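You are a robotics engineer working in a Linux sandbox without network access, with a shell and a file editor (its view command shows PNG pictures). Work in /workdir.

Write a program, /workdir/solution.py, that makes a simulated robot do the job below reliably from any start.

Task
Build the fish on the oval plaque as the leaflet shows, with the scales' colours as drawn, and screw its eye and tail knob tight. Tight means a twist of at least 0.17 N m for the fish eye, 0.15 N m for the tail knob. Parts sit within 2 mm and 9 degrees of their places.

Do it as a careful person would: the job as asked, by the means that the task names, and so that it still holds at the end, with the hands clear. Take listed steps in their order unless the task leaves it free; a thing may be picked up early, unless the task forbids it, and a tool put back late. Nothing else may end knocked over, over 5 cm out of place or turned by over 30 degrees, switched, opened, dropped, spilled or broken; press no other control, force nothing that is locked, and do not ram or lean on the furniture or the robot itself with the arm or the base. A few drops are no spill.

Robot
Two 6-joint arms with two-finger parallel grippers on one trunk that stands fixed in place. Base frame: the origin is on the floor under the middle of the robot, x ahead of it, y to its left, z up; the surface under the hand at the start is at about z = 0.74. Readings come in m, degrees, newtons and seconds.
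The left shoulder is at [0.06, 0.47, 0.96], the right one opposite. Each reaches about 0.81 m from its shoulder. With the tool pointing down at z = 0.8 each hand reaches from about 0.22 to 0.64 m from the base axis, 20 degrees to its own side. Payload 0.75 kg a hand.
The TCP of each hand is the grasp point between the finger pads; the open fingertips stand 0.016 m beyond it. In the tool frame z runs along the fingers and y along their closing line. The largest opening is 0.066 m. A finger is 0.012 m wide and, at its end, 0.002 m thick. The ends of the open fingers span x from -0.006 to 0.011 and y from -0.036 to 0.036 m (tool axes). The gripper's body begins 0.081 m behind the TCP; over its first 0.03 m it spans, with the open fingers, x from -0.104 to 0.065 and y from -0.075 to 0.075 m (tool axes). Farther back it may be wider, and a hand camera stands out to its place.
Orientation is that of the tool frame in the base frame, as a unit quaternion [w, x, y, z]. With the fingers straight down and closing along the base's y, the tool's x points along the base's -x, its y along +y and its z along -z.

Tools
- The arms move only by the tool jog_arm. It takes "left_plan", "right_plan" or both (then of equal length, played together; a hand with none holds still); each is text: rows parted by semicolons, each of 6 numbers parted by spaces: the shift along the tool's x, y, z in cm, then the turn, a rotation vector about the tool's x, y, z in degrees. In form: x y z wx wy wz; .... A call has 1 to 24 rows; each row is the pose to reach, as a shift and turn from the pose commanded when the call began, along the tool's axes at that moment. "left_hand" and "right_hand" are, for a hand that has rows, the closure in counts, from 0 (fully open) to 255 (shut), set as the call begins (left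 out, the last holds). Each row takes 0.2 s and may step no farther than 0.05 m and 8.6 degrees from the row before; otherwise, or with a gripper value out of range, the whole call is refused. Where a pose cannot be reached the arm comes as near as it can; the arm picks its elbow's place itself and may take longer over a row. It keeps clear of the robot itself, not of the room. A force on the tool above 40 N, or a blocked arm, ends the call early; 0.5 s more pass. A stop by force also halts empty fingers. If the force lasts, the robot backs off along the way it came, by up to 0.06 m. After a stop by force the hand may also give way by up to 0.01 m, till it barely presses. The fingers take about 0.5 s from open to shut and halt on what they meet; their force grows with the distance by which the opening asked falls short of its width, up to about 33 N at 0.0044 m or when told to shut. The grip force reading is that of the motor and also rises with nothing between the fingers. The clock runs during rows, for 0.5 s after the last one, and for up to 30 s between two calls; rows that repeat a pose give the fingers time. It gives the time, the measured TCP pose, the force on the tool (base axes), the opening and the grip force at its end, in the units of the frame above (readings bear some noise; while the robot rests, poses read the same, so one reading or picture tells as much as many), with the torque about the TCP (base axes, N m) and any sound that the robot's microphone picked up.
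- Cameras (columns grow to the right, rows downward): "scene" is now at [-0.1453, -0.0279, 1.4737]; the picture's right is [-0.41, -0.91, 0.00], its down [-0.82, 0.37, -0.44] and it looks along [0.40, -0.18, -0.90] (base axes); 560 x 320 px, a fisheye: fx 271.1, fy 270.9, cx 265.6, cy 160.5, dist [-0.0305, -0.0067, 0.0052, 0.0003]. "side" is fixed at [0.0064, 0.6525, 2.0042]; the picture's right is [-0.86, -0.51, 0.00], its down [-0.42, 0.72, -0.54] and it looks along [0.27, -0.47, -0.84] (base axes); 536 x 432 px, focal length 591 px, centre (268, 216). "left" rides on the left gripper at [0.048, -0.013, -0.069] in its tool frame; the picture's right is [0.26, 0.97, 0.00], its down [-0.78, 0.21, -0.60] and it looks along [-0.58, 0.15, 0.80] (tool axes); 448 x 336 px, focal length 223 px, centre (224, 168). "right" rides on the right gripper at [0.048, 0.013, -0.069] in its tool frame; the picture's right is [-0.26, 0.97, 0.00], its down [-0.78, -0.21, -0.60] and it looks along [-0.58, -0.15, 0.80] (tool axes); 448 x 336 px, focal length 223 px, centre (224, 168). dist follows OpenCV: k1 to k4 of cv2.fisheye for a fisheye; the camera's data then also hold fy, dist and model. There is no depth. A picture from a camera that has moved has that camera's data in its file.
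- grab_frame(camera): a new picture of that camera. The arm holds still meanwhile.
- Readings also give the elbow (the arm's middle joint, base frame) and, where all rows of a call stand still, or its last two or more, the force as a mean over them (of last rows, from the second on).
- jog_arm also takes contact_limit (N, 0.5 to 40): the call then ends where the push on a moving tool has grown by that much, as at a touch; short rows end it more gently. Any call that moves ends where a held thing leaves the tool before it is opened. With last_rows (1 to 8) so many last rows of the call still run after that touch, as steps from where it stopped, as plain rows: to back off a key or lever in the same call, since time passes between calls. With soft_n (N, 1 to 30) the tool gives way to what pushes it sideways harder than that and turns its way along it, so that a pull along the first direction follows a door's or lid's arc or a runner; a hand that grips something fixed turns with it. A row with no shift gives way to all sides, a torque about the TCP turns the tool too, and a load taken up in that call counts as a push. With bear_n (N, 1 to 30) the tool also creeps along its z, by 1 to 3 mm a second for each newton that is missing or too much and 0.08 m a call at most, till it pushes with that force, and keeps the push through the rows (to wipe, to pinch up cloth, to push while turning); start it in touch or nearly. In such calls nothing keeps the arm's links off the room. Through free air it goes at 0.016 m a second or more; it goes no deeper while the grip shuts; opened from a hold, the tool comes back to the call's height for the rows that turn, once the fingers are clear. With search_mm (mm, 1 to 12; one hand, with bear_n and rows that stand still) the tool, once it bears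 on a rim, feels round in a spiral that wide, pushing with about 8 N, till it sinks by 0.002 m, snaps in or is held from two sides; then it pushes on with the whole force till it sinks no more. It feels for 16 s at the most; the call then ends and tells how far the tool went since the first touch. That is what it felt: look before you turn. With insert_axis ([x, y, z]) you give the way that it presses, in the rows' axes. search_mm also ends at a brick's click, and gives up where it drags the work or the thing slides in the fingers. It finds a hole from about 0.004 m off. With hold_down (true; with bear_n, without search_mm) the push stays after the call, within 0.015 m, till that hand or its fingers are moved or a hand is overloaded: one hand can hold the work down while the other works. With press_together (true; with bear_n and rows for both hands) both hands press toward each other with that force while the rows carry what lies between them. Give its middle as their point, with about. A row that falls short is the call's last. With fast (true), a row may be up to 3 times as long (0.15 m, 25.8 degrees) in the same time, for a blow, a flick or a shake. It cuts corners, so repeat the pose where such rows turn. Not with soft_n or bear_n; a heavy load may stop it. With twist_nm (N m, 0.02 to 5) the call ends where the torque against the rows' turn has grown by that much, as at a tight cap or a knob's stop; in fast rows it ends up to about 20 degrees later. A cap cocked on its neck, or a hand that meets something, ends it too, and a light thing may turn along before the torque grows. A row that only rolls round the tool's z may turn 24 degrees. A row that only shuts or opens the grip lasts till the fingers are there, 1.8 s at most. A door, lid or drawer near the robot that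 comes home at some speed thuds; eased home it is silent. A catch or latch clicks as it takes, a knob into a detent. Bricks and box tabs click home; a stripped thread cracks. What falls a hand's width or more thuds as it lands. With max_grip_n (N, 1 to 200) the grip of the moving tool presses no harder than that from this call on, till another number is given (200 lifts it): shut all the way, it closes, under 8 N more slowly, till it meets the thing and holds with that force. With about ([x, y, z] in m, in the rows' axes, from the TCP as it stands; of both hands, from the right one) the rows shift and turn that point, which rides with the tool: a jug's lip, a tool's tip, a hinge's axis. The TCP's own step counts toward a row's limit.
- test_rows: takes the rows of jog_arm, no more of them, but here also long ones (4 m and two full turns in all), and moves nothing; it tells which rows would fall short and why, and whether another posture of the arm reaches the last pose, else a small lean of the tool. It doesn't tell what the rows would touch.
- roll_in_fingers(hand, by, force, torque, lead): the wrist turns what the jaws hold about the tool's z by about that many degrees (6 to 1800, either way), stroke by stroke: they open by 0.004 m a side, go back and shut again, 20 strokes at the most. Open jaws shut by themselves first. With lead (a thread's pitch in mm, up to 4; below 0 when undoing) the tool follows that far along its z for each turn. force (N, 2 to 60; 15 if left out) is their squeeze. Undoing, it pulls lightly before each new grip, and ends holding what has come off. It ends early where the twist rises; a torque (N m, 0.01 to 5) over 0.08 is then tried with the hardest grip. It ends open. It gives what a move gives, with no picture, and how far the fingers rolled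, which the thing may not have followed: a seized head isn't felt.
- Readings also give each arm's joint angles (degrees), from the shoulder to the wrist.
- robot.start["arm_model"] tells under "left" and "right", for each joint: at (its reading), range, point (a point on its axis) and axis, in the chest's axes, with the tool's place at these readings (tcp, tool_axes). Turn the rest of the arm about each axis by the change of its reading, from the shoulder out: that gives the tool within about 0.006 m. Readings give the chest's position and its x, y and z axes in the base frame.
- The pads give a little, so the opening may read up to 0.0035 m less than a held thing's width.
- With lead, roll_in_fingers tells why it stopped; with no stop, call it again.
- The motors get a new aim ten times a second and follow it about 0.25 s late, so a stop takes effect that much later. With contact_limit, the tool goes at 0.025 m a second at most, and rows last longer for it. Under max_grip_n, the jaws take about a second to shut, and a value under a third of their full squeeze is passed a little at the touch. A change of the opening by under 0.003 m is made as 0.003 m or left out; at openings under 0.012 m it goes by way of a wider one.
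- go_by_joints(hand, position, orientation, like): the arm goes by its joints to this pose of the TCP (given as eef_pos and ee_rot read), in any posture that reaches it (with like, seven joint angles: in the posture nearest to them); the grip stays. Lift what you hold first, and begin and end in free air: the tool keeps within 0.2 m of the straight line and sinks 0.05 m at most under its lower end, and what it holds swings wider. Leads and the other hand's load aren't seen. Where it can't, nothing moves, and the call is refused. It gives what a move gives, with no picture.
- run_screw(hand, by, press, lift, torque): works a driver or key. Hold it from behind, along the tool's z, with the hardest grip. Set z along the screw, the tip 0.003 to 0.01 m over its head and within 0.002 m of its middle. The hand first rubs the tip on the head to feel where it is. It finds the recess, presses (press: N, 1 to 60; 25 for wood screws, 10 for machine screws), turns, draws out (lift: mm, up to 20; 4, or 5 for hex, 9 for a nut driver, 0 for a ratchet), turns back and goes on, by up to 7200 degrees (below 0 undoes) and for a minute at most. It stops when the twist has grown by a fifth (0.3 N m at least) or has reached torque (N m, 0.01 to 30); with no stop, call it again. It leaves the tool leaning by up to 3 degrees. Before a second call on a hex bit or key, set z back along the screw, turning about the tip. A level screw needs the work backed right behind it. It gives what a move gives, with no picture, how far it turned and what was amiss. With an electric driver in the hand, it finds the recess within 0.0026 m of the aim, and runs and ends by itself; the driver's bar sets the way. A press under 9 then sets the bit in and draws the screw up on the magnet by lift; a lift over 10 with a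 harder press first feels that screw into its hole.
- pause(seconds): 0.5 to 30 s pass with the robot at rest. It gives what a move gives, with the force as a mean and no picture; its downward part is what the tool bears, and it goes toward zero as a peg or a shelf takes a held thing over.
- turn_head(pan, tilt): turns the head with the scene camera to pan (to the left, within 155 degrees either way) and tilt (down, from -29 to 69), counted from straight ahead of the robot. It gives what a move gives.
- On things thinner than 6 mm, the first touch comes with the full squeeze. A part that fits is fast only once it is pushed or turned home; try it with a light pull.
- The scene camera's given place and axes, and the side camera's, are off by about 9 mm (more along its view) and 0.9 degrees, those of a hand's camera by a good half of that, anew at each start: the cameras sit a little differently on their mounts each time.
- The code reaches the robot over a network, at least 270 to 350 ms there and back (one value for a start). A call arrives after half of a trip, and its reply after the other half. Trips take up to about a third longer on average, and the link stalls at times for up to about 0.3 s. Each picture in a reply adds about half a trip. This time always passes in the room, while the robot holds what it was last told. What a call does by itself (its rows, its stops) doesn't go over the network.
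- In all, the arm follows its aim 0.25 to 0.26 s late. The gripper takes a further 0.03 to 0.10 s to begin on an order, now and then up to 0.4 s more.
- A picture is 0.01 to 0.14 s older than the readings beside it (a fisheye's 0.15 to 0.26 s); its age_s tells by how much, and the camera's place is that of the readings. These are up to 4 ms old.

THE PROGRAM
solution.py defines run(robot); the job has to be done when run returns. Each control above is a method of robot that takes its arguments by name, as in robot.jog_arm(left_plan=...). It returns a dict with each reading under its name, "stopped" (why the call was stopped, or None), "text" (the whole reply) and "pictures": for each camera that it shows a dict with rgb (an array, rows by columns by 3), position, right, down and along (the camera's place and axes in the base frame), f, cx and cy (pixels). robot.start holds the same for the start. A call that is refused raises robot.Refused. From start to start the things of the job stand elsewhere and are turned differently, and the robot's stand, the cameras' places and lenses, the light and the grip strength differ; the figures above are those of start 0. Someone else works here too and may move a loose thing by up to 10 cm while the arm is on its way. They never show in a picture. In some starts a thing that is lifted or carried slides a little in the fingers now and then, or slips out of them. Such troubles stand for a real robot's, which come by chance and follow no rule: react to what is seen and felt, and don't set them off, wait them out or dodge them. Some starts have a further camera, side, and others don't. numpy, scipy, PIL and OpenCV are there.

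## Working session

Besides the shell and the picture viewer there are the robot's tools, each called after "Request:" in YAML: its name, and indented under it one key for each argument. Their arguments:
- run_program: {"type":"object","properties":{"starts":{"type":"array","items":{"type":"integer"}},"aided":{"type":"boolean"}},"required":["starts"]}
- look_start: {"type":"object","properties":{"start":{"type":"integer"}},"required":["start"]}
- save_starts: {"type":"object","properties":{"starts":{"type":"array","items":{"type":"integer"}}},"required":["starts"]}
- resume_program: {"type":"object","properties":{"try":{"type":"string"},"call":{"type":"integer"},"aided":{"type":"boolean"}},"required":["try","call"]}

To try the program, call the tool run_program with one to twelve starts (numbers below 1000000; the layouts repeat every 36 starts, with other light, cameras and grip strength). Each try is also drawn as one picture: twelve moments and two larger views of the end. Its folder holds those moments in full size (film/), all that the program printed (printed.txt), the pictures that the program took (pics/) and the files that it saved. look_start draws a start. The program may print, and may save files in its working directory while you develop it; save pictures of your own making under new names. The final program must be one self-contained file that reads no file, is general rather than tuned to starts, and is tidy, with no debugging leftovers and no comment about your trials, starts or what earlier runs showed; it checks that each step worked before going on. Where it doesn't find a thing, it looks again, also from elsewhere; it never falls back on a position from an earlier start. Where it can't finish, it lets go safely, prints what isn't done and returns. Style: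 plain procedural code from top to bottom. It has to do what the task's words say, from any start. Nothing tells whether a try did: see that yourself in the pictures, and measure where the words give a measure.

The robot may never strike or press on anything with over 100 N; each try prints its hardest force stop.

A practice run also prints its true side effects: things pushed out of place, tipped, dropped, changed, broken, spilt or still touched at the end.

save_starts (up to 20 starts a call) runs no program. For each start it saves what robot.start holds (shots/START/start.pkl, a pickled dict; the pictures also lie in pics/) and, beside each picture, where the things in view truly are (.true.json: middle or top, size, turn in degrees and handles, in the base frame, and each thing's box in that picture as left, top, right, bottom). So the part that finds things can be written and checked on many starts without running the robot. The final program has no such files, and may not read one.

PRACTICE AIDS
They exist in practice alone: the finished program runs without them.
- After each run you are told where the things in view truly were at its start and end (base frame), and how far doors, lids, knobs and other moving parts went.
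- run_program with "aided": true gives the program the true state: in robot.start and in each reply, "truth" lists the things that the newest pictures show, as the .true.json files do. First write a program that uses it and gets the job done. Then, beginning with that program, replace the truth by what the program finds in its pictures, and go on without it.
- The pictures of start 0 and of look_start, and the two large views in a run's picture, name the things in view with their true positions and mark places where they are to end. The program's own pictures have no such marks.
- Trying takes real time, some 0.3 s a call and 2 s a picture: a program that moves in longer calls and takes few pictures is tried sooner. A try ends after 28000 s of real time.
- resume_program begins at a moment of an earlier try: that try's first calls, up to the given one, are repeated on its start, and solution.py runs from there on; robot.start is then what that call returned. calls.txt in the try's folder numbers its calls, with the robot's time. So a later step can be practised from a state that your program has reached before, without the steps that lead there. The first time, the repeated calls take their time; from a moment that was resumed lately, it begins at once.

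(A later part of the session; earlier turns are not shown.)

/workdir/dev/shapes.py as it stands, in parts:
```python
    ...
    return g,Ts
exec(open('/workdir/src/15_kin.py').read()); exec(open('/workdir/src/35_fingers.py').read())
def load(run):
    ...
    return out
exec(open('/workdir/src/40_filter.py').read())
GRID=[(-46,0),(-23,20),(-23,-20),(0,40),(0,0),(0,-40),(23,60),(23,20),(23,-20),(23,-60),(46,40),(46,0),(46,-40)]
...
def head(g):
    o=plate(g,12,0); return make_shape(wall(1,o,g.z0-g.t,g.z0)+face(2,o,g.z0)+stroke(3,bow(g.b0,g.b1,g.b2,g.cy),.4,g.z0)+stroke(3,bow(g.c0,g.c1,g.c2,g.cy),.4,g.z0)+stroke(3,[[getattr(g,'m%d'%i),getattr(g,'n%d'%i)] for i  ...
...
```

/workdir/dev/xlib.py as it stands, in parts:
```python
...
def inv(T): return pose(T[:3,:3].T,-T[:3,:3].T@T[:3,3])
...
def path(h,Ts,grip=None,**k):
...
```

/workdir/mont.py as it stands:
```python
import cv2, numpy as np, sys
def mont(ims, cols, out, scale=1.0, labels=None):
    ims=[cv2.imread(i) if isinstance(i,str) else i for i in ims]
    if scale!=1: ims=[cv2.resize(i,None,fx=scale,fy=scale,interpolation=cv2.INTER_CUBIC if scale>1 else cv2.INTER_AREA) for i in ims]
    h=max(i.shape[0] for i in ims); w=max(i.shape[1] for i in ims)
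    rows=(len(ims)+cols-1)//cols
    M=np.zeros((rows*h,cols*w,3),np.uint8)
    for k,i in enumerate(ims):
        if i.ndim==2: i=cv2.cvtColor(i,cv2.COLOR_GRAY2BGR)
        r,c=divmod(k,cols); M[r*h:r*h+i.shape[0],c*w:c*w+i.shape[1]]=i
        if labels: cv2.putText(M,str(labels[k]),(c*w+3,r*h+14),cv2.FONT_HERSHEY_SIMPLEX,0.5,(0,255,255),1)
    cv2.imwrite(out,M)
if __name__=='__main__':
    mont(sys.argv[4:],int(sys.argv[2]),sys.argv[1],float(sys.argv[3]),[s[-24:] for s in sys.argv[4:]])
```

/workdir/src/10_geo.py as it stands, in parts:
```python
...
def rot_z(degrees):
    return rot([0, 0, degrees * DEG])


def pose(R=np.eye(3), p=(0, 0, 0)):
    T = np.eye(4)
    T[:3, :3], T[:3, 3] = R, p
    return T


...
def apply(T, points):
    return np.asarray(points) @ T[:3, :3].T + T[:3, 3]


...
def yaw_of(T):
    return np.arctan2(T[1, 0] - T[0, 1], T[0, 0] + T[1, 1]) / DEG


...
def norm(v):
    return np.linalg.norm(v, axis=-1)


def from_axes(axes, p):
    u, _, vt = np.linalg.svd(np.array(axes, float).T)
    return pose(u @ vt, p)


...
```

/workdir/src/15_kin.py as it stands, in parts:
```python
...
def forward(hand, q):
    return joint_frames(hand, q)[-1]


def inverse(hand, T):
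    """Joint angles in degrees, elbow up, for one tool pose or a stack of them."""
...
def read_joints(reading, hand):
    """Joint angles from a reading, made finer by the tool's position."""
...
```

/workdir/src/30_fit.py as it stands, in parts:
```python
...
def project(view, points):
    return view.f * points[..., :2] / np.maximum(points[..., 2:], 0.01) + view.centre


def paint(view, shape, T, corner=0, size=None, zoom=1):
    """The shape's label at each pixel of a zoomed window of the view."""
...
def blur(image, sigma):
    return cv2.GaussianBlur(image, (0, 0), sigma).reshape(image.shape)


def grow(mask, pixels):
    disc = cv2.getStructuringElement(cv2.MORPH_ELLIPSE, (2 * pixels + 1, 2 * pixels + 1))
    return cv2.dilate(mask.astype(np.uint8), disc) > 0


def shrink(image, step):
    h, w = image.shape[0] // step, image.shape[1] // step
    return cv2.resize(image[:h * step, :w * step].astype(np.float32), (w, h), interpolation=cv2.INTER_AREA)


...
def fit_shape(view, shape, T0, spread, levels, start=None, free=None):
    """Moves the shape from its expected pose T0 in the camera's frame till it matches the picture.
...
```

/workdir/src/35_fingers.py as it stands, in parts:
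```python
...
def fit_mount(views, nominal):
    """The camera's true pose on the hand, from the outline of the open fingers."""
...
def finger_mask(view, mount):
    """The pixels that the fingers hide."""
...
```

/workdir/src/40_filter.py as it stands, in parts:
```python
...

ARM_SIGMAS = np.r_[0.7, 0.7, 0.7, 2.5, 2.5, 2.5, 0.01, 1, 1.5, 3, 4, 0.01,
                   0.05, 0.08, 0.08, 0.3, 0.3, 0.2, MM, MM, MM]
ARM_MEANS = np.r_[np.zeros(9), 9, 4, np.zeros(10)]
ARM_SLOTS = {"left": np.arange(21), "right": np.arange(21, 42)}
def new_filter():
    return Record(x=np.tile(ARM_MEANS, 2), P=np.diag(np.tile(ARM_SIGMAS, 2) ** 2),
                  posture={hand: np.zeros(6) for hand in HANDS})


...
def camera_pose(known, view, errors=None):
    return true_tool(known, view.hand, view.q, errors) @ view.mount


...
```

View /workdir/v/a.png

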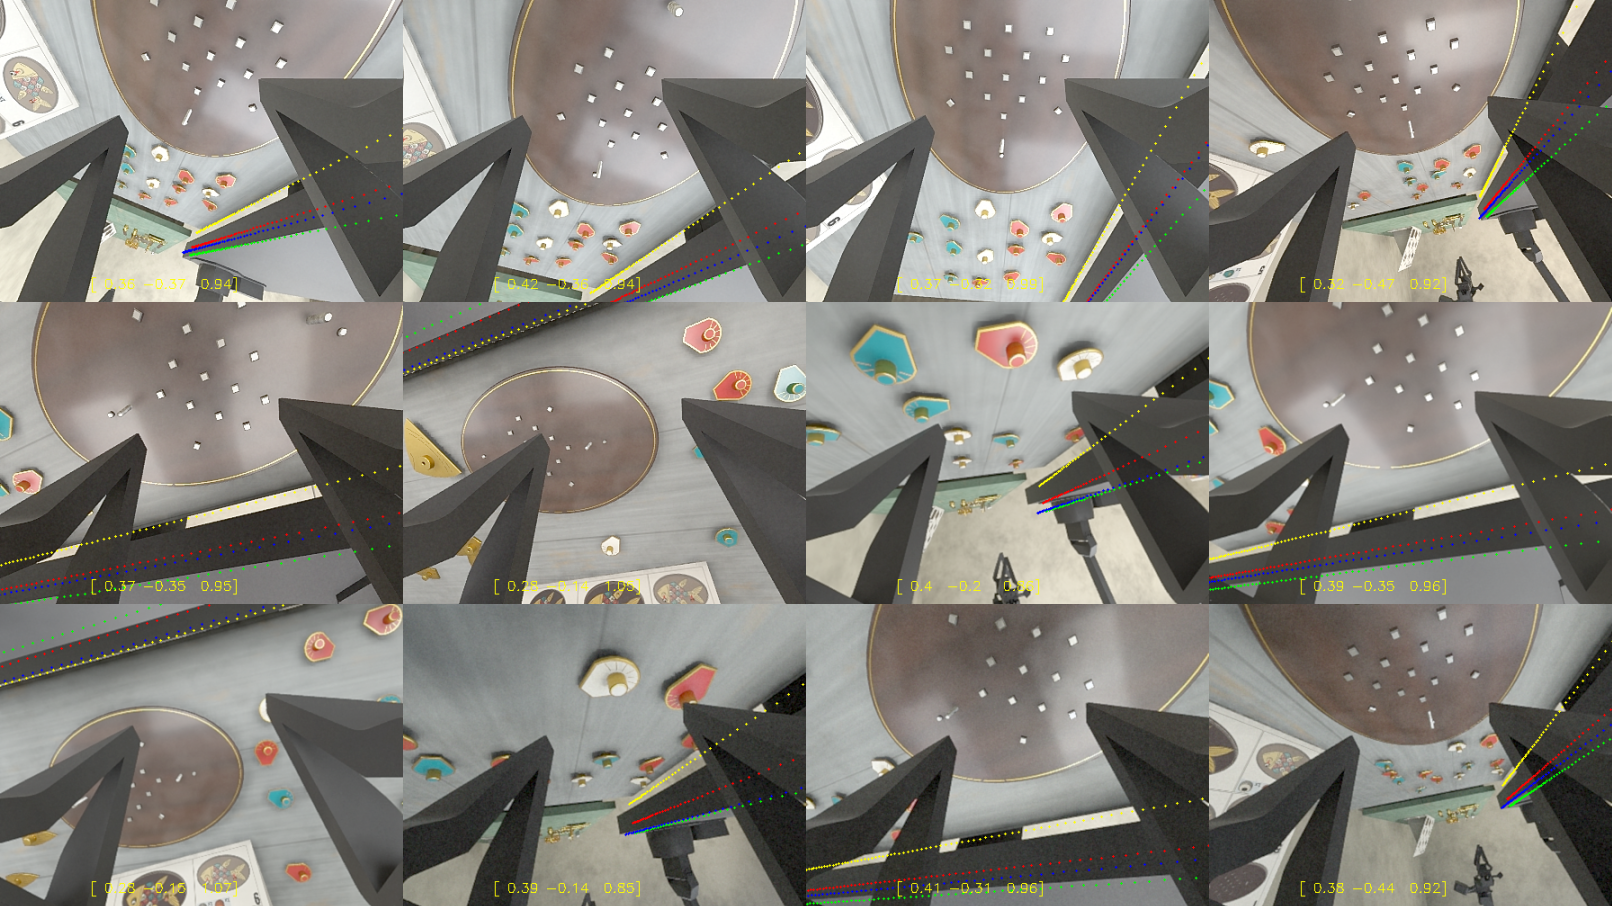

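```bash
cd /workdir; cat > src/20_shapes.py <<'E'
# ---------------------------------------------------------------- the kit's shapes, in mm
#
# A shape is a list of labelled faces, painted in their order. A part's frame lies under its
# knob or boss; the plaque's lies under its middle peg, with x toward the fish's head.

PLAQUE_TOP = 15.6
TAIL_STUD, TAIL_PIN = (-83.5, 0, 42), (-106.4, 0)
HEAD_STUD, HEAD_PIN = (93.4, 9, 48), (114.2, -8)
FIN_PEGS = [(-34, 64, 130), (-34, -64, -130)]
LEAFLET_COLUMNS = [["teal"], ["red", "red"], ["white", "teal", "white"], ["teal", "red", "red", "teal"],
                   ["red", "white", "red"]]
SCALE_PEGS = [(23 * i - 46, 20 * (len(column) - 1) - 40 * j, colour)
              for i, column in enumerate(LEAFLET_COLUMNS) for j, colour in enumerate(column)]


def polar(radius, degrees):
    return np.array([radius * np.cos(degrees * DEG), radius * np.sin(degrees * DEG)]).T


def circle(radius, x=0, y=0, corners=24):
    return polar(1, np.arange(corners) * 360 / corners) * radius + [x, y]


def mirrored(half):
    return np.r_[half, np.array(half)[::-1] * [1, -1]]


def level(outline, z, slope=0):
    outline = np.array(outline, float)
    return np.c_[outline, z - slope * outline[:, 0]]


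def face(label, outline, z, slope=0):
    return [(label, level(outline, z, slope), False)]


def wall(label, outline, low, high, slope=0):
    return [(label, np.r_[level(outline, low, slope), level(outline, high, slope)], True)]


def turned(label, rings, x=0, y=0):
    return [(label, np.concatenate([level(circle(radius, x, y), z) for radius, z in rings]), True)]


def strokes(label, lines, width, z, slope=0):
    faces = []
    for line in lines:
        for a, b in zip(np.array(line, float), np.array(line, float)[1:]):
            side = (b - a)[::-1] * [1, -1] * width / 2 / norm(b - a)
            faces += face(label, [a + side, b + side, b - side, a - side], z, slope)
    return faces


def both_sides(lines):
    return [np.array(line) * [1, side] for line in lines for side in (1, -1)]


def make_shape(faces):
    ends = np.cumsum([len(points) for _, points, _ in faces])
    points = np.concatenate([points for _, points, _ in faces]) * MM
    return Record(points=points, radius=norm(points[:, :2]).max(), labels=max(f[0] for f in faces),
                  faces=[(f[0], slice(end - len(f[1]), end), f[2]) for f, end in zip(faces, ends)])


def make_kind(name, faces, outline, height, grip_width=0, tip_height=0):
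    """grip_width is that of the knob or boss; tip_height is where the fingertips go on it."""
    return Record(name=name, shape=make_shape(faces), outline=outline * MM, height=height * MM,
                  area=cv2.contourArea(outline.astype(np.float32)) * MM * MM,
                  grip_width=grip_width * MM, tip_height=tip_height * MM)


def scale_kind():
    rim, enamel = [mirrored(np.r_[[[26.5 - w, 7.7 - 0.6 * w]],
                                  polar(1, np.linspace(89, 180, 7)) * [18.5 - w, 19 - w] + [2.85, 0]]) for w in (0, 1.5)]
    ribs = [polar(np.array([10, 17]), 180 + 22.5 * k) + [2.85, 0] for k in range(-3, 4)]
    stem = np.r_[level(circle(6.2), 10.2, 0.14), level(circle(6.2), 20.1)]
    faces = (wall(1, rim, 9.1, 10.2, 0.14) + face(2, rim, 10.2, 0.14) + face(3, enamel, 10.2, 0.14)
             + strokes(4, ribs, 0.4, 10.2, 0.14) + [(5, stem, True)] + face(6, circle(6.2), 20.1)
             + face(7, circle(4.8), 21))
    return make_kind("scale", faces, rim, 21, 12.5, 13.5)


def fin_kind():
    outline = mirrored([(-23.7, 15.7), (-4, 17.7), (16, 14.7), (36, 7.7), (51.2, 0)])
    lines = both_sides([[(11, 0), (47.5, 0)], [(11, 4), (36.6, 4.8)], [(11, 8), (25.6, 9.6)]])
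    faces = (wall(1, outline, 0.5, 3.9) + face(2, outline, 3.9) + strokes(3, lines, 0.3, 3.9)
             + turned(4, [(7.55, 3.9), (7.55, 17.5)]) + face(5, circle(7.55), 17.5) + face(6, circle(7.25), 18))
    return make_kind("fin", faces, outline, 18, 15, 7.5)


def tail_kind():
    outline = mirrored([(26.7, 10.8), (-4.9, 17.8), (-25.2, 38), (-49.2, 50.9), (-76.8, 57.8), (-66, 31.2),
                        (-53.2, 13.3), (-37, 0)])
    lines = both_sides([[(-14.9, 21.4), (-51.2, 47.9)], [(-16.8, 16.4), (-71.8, 54.4)],
                        [(-22.3, 13.5), (-64.7, 36.2)], [(-28.9, 9.2), (-56.4, 22)]])
    faces = (face(1, outline, 1) + face(2, outline, 4.7) + strokes(3, lines, 0.3, 4.7) + face(4, circle(3.4, -23.1), 4.7)
             + turned(5, [(10.55, 4.7), (10.55, 15.2)]) + face(6, circle(10.55), 15.2) + face(7, circle(10.4), 16)
             + face(8, circle(2.85), 16))
    return make_kind("tail", faces, outline, 16, 21.5, 7.5)


def head_kind():
    outline = mirrored([(-38.6, 65.85), (-20.8, 62.3), (-0.8, 51.4), (19.2, 35.4), (35, 17.6), (44.8, 2.8)]) - [0, 9]
    t = np.linspace(-1, 1, 9)
    lines = [np.c_[12 * t * t - 34.55, 56.7 * t - 9], np.c_[10.25 * t * t - 27.6, 48.6 * t - 9],
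             [(43.3, -11), (34, -16.4), (21.2, -26.8), (18.2, -34.6)]]
    faces = (wall(1, outline, 13.5, 16.9) + face(2, outline, 16.9) + strokes(3, lines, 0.4, 16.9)
             + turned(4, [(13.9, 16.9), (13.9, 24.3)]) + face(5, circle(13.9), 24.3) + face(6, circle(13.6), 25.2)
             + face(7, circle(3.3), 25.2))
    return make_kind("head", faces, outline, 25.2, 28, 19)


def knob_kind():
    faces = (turned(1, [(10.4, 1), (10.4, 11.2)]) + face(2, circle(10.4), 11.2) + turned(3, [(8, 11.4), (8, 15.2)])
             + turned(4, [(7.8, 15.2), (4, 16)]))
    return make_kind("tail knob", faces, circle(11.5), 16, 21, 3.5)


def eye_kind():
    faces = (turned(1, [(11.2, 1), (11.2, 12.7)]) + face(2, circle(11.2), 12.7)
             + turned(3, [(10.5, 14.6), (9.5, 16.8), (5, 19)]) + face(4, circle(5.25), 19))
    return make_kind("eye", faces, circle(11.5), 20, 23, 3.5)


def oval(a, b):
    return circle(np.array([a, b]), -12, 0, 96)


def plaque_kind():
    faces = face(1, oval(169.5, 119.4), 16) + face(0, oval(168.7, 118.6), 16)
    corners = np.array([45, 135, 225, 315])
    pegs = [(polar(1.414, corners), x, y) for x, y, _ in SCALE_PEGS]
    pegs += [(polar(1.414, corners + turn), x, y) for x, y, turn in FIN_PEGS]
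    pegs += [(circle(0.87, corners=12), x, y) for x, y in (TAIL_PIN, HEAD_PIN)]
    for unit, x, y in pegs:
        faces += wall(2, unit * 2.9 + [x, y], 15.4, 19.4) + face(3, unit * 2.9 + [x, y], 19.4)
        faces += face(4, unit * 2.68 + [x, y], 21.3)
    for x, y, top in (TAIL_STUD, HEAD_STUD):
        faces += turned(5, [(2.2, 15.4), (2.2, top - 1), (1.3, top + 0.3)], x, y)
    return make_kind("plaque", faces, oval(175, 124.5), 48)


SCALE, FIN, TAIL, HEAD, KNOB, EYE = scale_kind(), fin_kind(), tail_kind(), head_kind(), knob_kind(), eye_kind()
PLAQUE = plaque_kind()
BOARD = make_shape(wall(1, oval(174, 124), 0, PLAQUE_TOP) + face(2, oval(170, 120), 16) + face(3, oval(168, 118), 16)
                   + [face(4, circle(3.3, x, y, 8), 21)[0] for x, y, _ in SCALE_PEGS + FIN_PEGS])


E
cat > src/45_detect.py <<'E'
# ---------------------------------------------------------------- finding things in a picture

CELL = 0.002
GRID_X, GRID_Y = np.arange(0.16, 0.82, CELL), np.arange(-1.04, 0.62, CELL)
GRID = np.stack(np.meshgrid(GRID_X, GRID_Y, [TABLE_Z + 0.01], indexing="ij"), -1)[:, :, 0].astype(np.float32)
ON_TABLE = np.diag(np.array([0.008, 0.008, 0.008, 0.05, 0.05, 0.3]) ** 2)


def cells_of(points):
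    """Column and row in the table's grid."""
    return np.round((np.asarray(points)[..., 1::-1] - [GRID_Y[0], GRID_X[0]]) / CELL).astype(np.int32)


def footprint(kind, T):
    return apply(T, level(kind.outline, 0))[:, :2]


def footprint_map(things):
    cover = np.zeros(GRID.shape[:2], np.uint8)
    for thing in things:
        cv2.fillPoly(cover, [cells_of(footprint(thing.kind, thing.T))], 1)
    return cover > 0


def hues(rgb):
    """Redness and blueness, as logarithms of their share against green."""
    logs = np.log(rgb + 8)
    return logs[..., ::2] - logs[..., 1:2]


def opened(mask, cells):
    return grow(~grow(~mask, cells), cells)


def from_above(view, camera):
    """The picture laid on the table's grid, and the cells that it shows."""
    points = apply(inv(camera).astype(np.float32), GRID)
    spots = project(view, points).astype(np.float32)
    steep = norm(points) < 2.2 * (camera[2, 3] - TABLE_Z)
    shown = (cv2.remap(view.free.astype(np.uint8), spots, None, cv2.INTER_NEAREST) > 0) & (points[..., 2] > 0.02)
    return cv2.remap(blur(view.rgb, 0.7), spots, None, cv2.INTER_LINEAR), shown & steep


def table_hue(tops):
    """The hue that most of the work area has in these views from above."""
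    middle = (GRID[..., 0] > 0.2) & (GRID[..., 0] < 0.6) & (GRID[..., 1] > -0.75) & (GRID[..., 1] < 0.2)
    samples = np.concatenate([hues(rgb[shown & middle][::7]) for rgb, shown in tops])
    counts, reds, blues = np.histogram2d(*samples.T, bins=100, range=[[-0.5, 0.5]] * 2)
    i, j = np.unravel_index(blur(counts, 2).argmax(), counts.shape)
    return np.array([reds[i], blues[j]], np.float32) + 0.005


def sort_cells(view, camera, wood):
    """What each cell of the table's grid looks like in this view; wood is the table's hue."""
    rgb, shown = from_above(view, camera)
    hue, light = hues(rgb) - wood, rgb.max(2)
    bare = shown & (norm(hue) < 0.07) & (light > 50)
    if bare.sum() < 100:
        bare = shown | ~shown.any()
    usual = np.median(light[bare]) + 1
    weight = shrink(bare & (np.abs(light / usual - 1) < 0.3), 4)
    local = (blur(shrink(light, 4) * weight, 5) + 0.01 * usual) / (blur(weight, 5) + 0.01)
    light = light / cv2.resize(local, light.shape[::-1])
    return Record(shown=shown, hue=hue, light=light,
                  table=shown & (norm(hue) < 0.16) & (light > 0.7) & (light < 1.2),
                  part=shown & (((norm(hue) > 0.45) & (light > 0.7)) | (light > 1.25) | (norm(hue) > 0.7)),
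                  board=shown & (light < 0.9) & (hue[..., 0] > 0.09) & (norm(hue) < 0.7),
                  paper=shown & (light > 1.25) & (norm(hue) < 0.3))


def blobs(mask, least, most):
    """The rows and columns of each patch whose area lies between these."""
    count, labels, stats, _ = cv2.connectedComponentsWithStats(mask.astype(np.uint8))
    for label in range(1, count):
        x, y, w, h, area = stats[label]
        if least < area * CELL ** 2 < most:
            yield np.argwhere(labels[y:y + h, x:x + w] == label) + [y, x]


def match_outline(kind, blob, shown, turns, step=1):
    """For each turn, how well the kind's outline can cover the blob, and its pose for that."""
    half = int(norm(kind.outline).max() / CELL / step) + 2
    margin = 2 * half * step
    corner, size = blob.min(0) - margin, np.ptp(blob, axis=0) + 2 * margin
    inside = np.zeros(size, np.float32)
    inside[tuple((blob - corner).T)] = 1
    visible = np.pad(shown, margin)[corner[0] + margin:, corner[1] + margin:][:size[0], :size[1]]
    inside, visible = shrink(inside, step), shrink(visible, step)
    matches = []
    for turn in turns:
        stencil = np.zeros((2 * half + 1, 2 * half + 1), np.float32)
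        outline = footprint(kind, pose(rot_z(turn)))[:, ::-1] / CELL / step + half
        cv2.fillPoly(stencil, [np.round(outline).astype(np.int32)], 1)
        hit, seen = (cv2.matchTemplate(image, stencil, cv2.TM_CCORR) for image in (inside, visible))
        overlap = hit / (inside.sum() + np.maximum(seen, 0.7 * stencil.sum()) - hit)
        cell = (np.array(np.unravel_index(overlap.argmax(), overlap.shape)) + half + 0.5) * step - 0.5 + corner
        matches.append((overlap.max(), pose(rot_z(turn), np.r_[cell * CELL + [GRID_X[0], GRID_Y[0]], TABLE_Z])))
    peaks = [m for i, m in enumerate(matches) if m[0] >= max(matches[i - 1][0], matches[(i + 1) % len(turns)][0])]
    return sorted(peaks, key=lambda m: -m[0])


def levels_for(view, kind, T, coarse=True):
    """The steps of a fit, from coarse to fine, that suit the size of a part in the picture."""
    pixels = view.f * min(kind.shape.radius, 0.04) / norm(T[:3, 3])
    return [(step, 1.2) for step in (8, 4, 2) if (7 if coarse else 18) * step < pixels] + [(1, 1)]


def colour_of(view, kind, T, wood):
    """The name of the colour that a fitted part shows."""
    labels = paint(view, kind.shape, T)
    inside = ((labels == 3) | (labels == 7) if kind is SCALE else labels > 1) & view.free
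    core = ~grow(~inside, 1)
    hue = hues(view.rgb[core if core.sum() > 12 else inside]) - wood
    if len(hue) < 4:
        return None
    red, blue = np.median(hue, axis=0)
    if red < -0.12:
        return "teal"
    if blue < -0.33 and red < -0.7 * blue:
        return "brass"
    return "red" if red + 0.5 * blue > 0.14 else "white"


def find_parts(view, camera, cells, wood, kinds, skip=None):
    """The loose parts that a view shows, with their poses in the camera's frame."""
    found = []
    for blob in blobs(opened(~grow(~grow(cells.part, 2), 2) & cells.shown, 1), 180e-6, 0.012):
        if skip is not None and skip[tuple(blob.T)].mean() > 0.5:
            continue
        guesses = []
        for kind in kinds:
            if 0.45 < len(blob) * CELL ** 2 / kind.area < 2:
                turns = [0] if kind in (KNOB, EYE) else range(0, 360, 15)
                guesses += [(o, kind, T) for o, T in match_outline(kind, blob, cells.shown, turns)[:4]]
        fits = []
        for overlap, kind, T in guesses:
            if overlap > max(0.45, max(g[0] for g in guesses) - 0.12):
                T = inv(camera) @ T
                fit = fit_shape(view, kind.shape, T, ON_TABLE, levels_for(view, kind, T))
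                if fit and fit.score > 0.55 and fit.strain < 16:
                    fit.kind, fit.colour = kind, colour_of(view, kind, fit.T, wood)
                    if fit.colour in COLOURS[kind.name]:
                        fits.append(fit)
        found += sorted(fits, key=lambda f: f.score)[-1:]
    return found


def find_plaque(view, camera, cells):
    """The plaque's fit in a view that shows most of it, else None."""
    fits = []
    for blob in blobs(opened(~grow(~grow(opened(cells.board, 2), 6), 6), 10), 0.02, 0.1):
        filled = cv2.fillConvexPoly(np.zeros(cells.shown.shape, np.uint8), cv2.convexHull(blob[:, ::-1].copy()), 1)
        whole = np.argwhere((filled > 0) & cells.shown)
        for overlap, T in match_outline(PLAQUE, whole, cells.shown, range(0, 360, 15), 4)[:2]:
            fit = overlap > 0.6 and fit_shape(view, BOARD, inv(camera) @ T, 4 * ON_TABLE, [(8, 1.5), (4, 1.5), (2, 1.5)])
            fit = fit and fit_shape(view, PLAQUE.shape, fit.T, ON_TABLE, [(2, 1.2), (1, 1)])
            if fit and fit.score > 0.55:
                fits.append(fit)
    return max(fits, key=lambda f: f.score, default=None)


E
python3 - <<'E'
s=open('/workdir/src/20_shapes.py').read()
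s=s.replace('PLAQUE = plaque_kind()\n','''COLOURS = {"scale": ("teal", "red", "white"), "fin": ("brass",), "tail": ("brass",), "head": ("brass",),
           "tail knob": ("red",), "eye": ("white",)}
PLAQUE = plaque_kind()
''')
open('/workdir/src/20_shapes.py','w').write(s)
s=open('/workdir/src/40_filter.py').read()
s=s.replace("np.r_[0.7, 0.7, 0.7, 2.5, 2.5, 2.5, 0.01, 1, 1.5, 3, 4, 0.01,\n                   0.05, 0.08, 0.08, 0.3, 0.3, 0.2,","np.r_[1, 0.6, 0.6, 2.5, 2.5, 2.5, 0.01, 1, 1.5, 1.5, 2, 0.01,\n                   0.1, 0.1, 0.1, 0.35, 0.35, 0.2,").replace("np.zeros(9), 9, 4,","np.zeros(9), 7.7, 2.5,")
open('/workdir/src/40_filter.py','w').write(s)
s=open('/workdir/src/35_fingers.py').read()
s=s.replace("9.12","8.32").replace("-0.61","-1.41").replace("15.31","14.51").replace("-11.21","-12.01").replace("9.2,","8.4,").replace("-0.7,","-1.5,")
open('/workdir/src/35_fingers.py','w').write(s)
E
cat > dev/lib.py <<'E'
import sys,os,glob,pickle,time,json; sys.path.insert(0,'/workdir')
os.environ['OMP_NUM_THREADS']='1'; os.environ['OPENBLAS_NUM_THREADS']='1'
for f in sorted(glob.glob('/workdir/src/*.py')): exec(compile(open(f).read(),f,'exec'))
from mont import mont
np.set_printoptions(suppress=True,linewidth=200,precision=2)
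U=np.array([1e3,1e3,1e3,1/DEG,1/DEG,1/DEG])
def mkview(p): return Record(rgb=p['rgb'].astype('f4'),f=p['f'],centre=np.array([p['cx'],p['cy']])-.5,softness=.6,C=from_axes([p['right'],p['down'],p['along']],p['position']))
def show(view,shape,T,size=200):
    u=project(view,apply(T,shape.points)); c=(u.min(0)+u.max(0))/2; r=max((u.max(0)-u.min(0)).max()/2+8,10); r=min(r,260); z=size/(2*r); corner=c-r
    im=cv2.warpAffine(view.rgb,np.array([[z,0,(.5-corner[0])*z-.5],[0,z,(.5-corner[1])*z-.5]]),(size,size),flags=cv2.INTER_CUBIC).clip(0,255).astype('u1')[...,::-1].copy()
    l=paint(view,shape,T,corner,(size,size),z); e=(l!=np.roll(l,1,0))|(l!=np.roll(l,1,1)); o=im.copy(); o[e]=o[e]*.4+np.array([255,0,255])*.6
    return np.vstack([im,o])
def load(run):
    L=pickle.load(open('/workdir/runs/'+run+'/log.pkl','rb')); out=[]
    for h in HANDS:
        p=L[0]['r']['pictures'][h]; X=inv(forward(h,read_joints(L[0]['r'],h)))@mkview(p).C; vs=[]
        for i,e in enumerate(L):
            if h in e['r'].get('pictures',{}):
                v=mkview(e['r']['pictures'][h]); v.width=e['last'][h+'_width']; v.tag=e['tag']; v.i=i; v.hand=h; v.q=inverse(h,v.C@inv(X)); v.truth=e['r'].get('truth'); v.run=run
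                if e['last'][h+'_joint angles'][5]>0: vs.append(v)
        M=fit_mount([v for v in vs if v.width>.065],X)
        for v in vs: v.mount=M; v.free=~finger_mask(v,M); v.C=forward(h,v.q)@M
        out+=vs
    return out
E
cat > dev/d1.py <<'E'
from lib import *
ims=[]
for run in sys.argv[1:]:
  V=[v for v in load(run) if v.tag in('survey','')]; k=new_filter()
  for h in HANDS[::-1]:
    vs=[v for v in V if v.hand==h]; wood=table_hue([from_above(v,camera_pose(k,v)) for v in vs]); print(run,h,wood)
    for v in vs:
        t=time.time(); C=camera_pose(k,v); c=sort_cells(v,C,wood); t1=time.time(); p=find_plaque(v,C,c); t2=time.time(); F=find_parts(v,C,c,wood,[SCALE,FIN,TAIL,HEAD,KNOB,EYE])
        print(v.i,'%.2f %.2f %.2f'%(t1-t,t2-t1,time.time()-t2),p and 'PLAQUE %.2f %d'%(p.score,yaw_of(C@p.T)),' '.join('%s%.2f(%d,%d,%d)'%(f.colour if f.kind is SCALE else f.kind.name.upper(),f.score,*(C@f.T)[:2,3]*100,yaw_of(C@f.T)) for f in F))
        im=v.rgb[...,::-1].astype('u1').copy()
        for f in F:
            l=paint(v,f.kind.shape,f.T)>0; im[grow(l,3)&~grow(l,2)]=(255,0,255)
        ims.append(im)
mont(ims[:16],4,'v/a.png',.9)
E
python3 dev/d1.py 009_start11 009_start24
```

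```text
009_start11 right [-0.01 -0.  ]
0 0.06 0.59 0.58 PLAQUE 0.84 -97 white0.94(39,2,-117) teal0.82(42,8,100) white0.91(56,-24,-42)
3 0.06 0.01 0.49 None TAIL KNOB0.68(25,-57,5) FIN0.75(38,-67,95) FIN0.78(50,-64,-138) TAIL0.71(63,-63,77)
5 0.06 0.01 0.24 None FIN0.86(38,-67,96) EYE0.92(43,-56,5) FIN0.77(49,-64,-138) TAIL0.78(63,-62,77)
7 0.05 0.01 1.11 None TAIL KNOB0.62(25,-57,3) HEAD0.86(33,-46,-96) EYE0.96(43,-57,-5) TAIL0.65(62,-62,78)
9 0.06 0.01 0.30 None EYE0.86(43,-57,-1) FIN0.67(49,-63,-136)
11 0.05 0.59 0.54 PLAQUE 0.82 -96 white0.92(56,-24,-45)
13 0.05 0.72 0.35 None white0.94(56,-23,-42)
15 0.05 0.01 0.88 None TAIL KNOB0.61(24,-57,-5) HEAD0.84(33,-46,-96) EYE0.86(43,-57,1) TAIL0.67(62,-62,78)
009_start11 left [-0.    0.04]
0 0.05 0.01 0.76 None red0.85(28,12,-56) red0.81(31,4,-98) white0.96(40,4,-115) white0.94(43,19,85) red0.86(43,31,-76) red0.90(52,21,136) red0.85(63,32,159) red0.84(70,15,99)
17 0.05 0.01 0.17 None red0.80(42,30,-74) red0.77(60,31,155)
19 0.06 0.01 0.40 None red0.84(42,30,-73) white0.92(42,18,84) red0.77(51,20,131) red0.80(61,31,156)
21 0.05 0.01 0.65 None red0.86(28,12,-57) teal0.79(31,23,-46) teal0.80(42,10,101) white0.95(43,18,85) red0.83(43,30,-75) red0.85(52,20,132) red0.66(63,31,161) white0.65(68,0,97)
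23 0.06 0.01 0.76 None white0.80(39,4,-138) teal0.84(42,10,102) white0.92(42,18,85) red0.85(43,30,-72) teal0.80(51,11,41) red0.88(51,20,132) red0.82(62,31,157) red0.81(69,14,95)
25 0.06 0.39 0.98 PLAQUE 0.73 -95 red0.85(28,11,-56) red0.78(31,4,-98) teal0.83(31,22,-44) white0.57(38,-40,131) white0.93(40,4,-115) teal0.77(42,10,104) white0.95(43,18,83) red0.84(44,30,-74) white0.86(56,-21,-40)
27 0.05 0.01 0.68 None TAIL KNOB0.56(31,3,1) white0.92(39,4,-115) teal0.83(42,9,102) white0.91(42,18,85) teal0.64(50,10,51) red0.84(51,20,132) white0.75(56,-20,-113) red0.75(62,31,156)
29 0.06 0.01 0.17 None white0.91(41,19,86) red0.76(60,31,156)
009_start24 right [ 0.01 -0.06]
0 0.05 0.48 0.65 PLAQUE 0.83 -95 HEAD0.77(28,-63,-102) TAIL0.68(43,-67,-81) teal0.77(38,-4,48) white0.96(43,-13,-122)
3 0.06 0.01 0.55 None HEAD0.94(29,-65,-102) EYE0.96(30,-76,4) TAIL0.82(44,-67,-82) TAIL KNOB0.72(42,-80,0) FIN0.57(51,-90,70) FIN0.74(60,-78,-72)
5 0.06 0.01 0.44 None TAIL0.81(44,-67,-82) TAIL KNOB0.62(42,-79,0) FIN0.60(51,-88,70) FIN0.82(60,-77,-72)
7 0.05 0.84 0.34 PLAQUE 0.74 82 HEAD0.85(28,-65,-101) EYE0.61(28,-78,0)
9 0.06 0.02 0.75 None TAIL0.64(43,-67,-81) white0.92(44,-12,-122) white0.95(53,-16,-109)
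11 0.05 0.61 0.58 PLAQUE 0.61 76 red0.85(27,3,99) red0.90(29,-6,139) red0.85(33,-13,-79) white0.97(43,-14,-122) white0.96(53,-17,-106)
13 0.05 0.01 0.56 None white0.95(43,-13,-123) red0.72(46,7,32) white0.96(52,-16,-108)
15 0.05 1.05 0.31 PLAQUE 0.70 83 HEAD0.85(28,-65,-101) EYE0.79(28,-77,-1)
009_start24 left [ 0.   -0.05]
0 0.05 0.01 0.87 None teal0.80(33,14,79) red0.81(34,-13,-75) red0.81(34,8,23) red0.83(36,1,-168) teal0.82(37,-5,49) white0.92(44,-13,-117) red0.88(45,7,38) white0.93(54,1,89)
17 0.05 0.01 0.68 None 
19 0.05 0.01 0.16 None 
21 0.05 0.01 1.02 None red0.85(27,3,106) red0.85(30,-6,144) teal0.82(34,15,80) red0.81(35,9,24) red0.84(45,8,37) white0.91(54,3,89)
23 0.06 0.01 0.11 None red0.85(45,7,37)
25 0.05 0.01 0.63 None teal0.80(34,15,79) red0.81(35,-13,-75) red0.82(35,8,23) red0.78(37,2,-166) teal0.73(38,-5,46) white0.88(44,-13,-118) red0.80(45,8,37) white0.69(55,-17,-44) white0.91(54,2,91) EYE0.55(63,-23,0)
27 0.05 0.01 0.87 None red0.81(30,-7,144) red0.80(34,-14,-73) red0.85(35,8,24) red0.85(37,1,-168) teal0.76(38,-6,49) red0.84(45,7,37) white0.93(54,1,91)
29 0.05 0.01 0.14 None 
```

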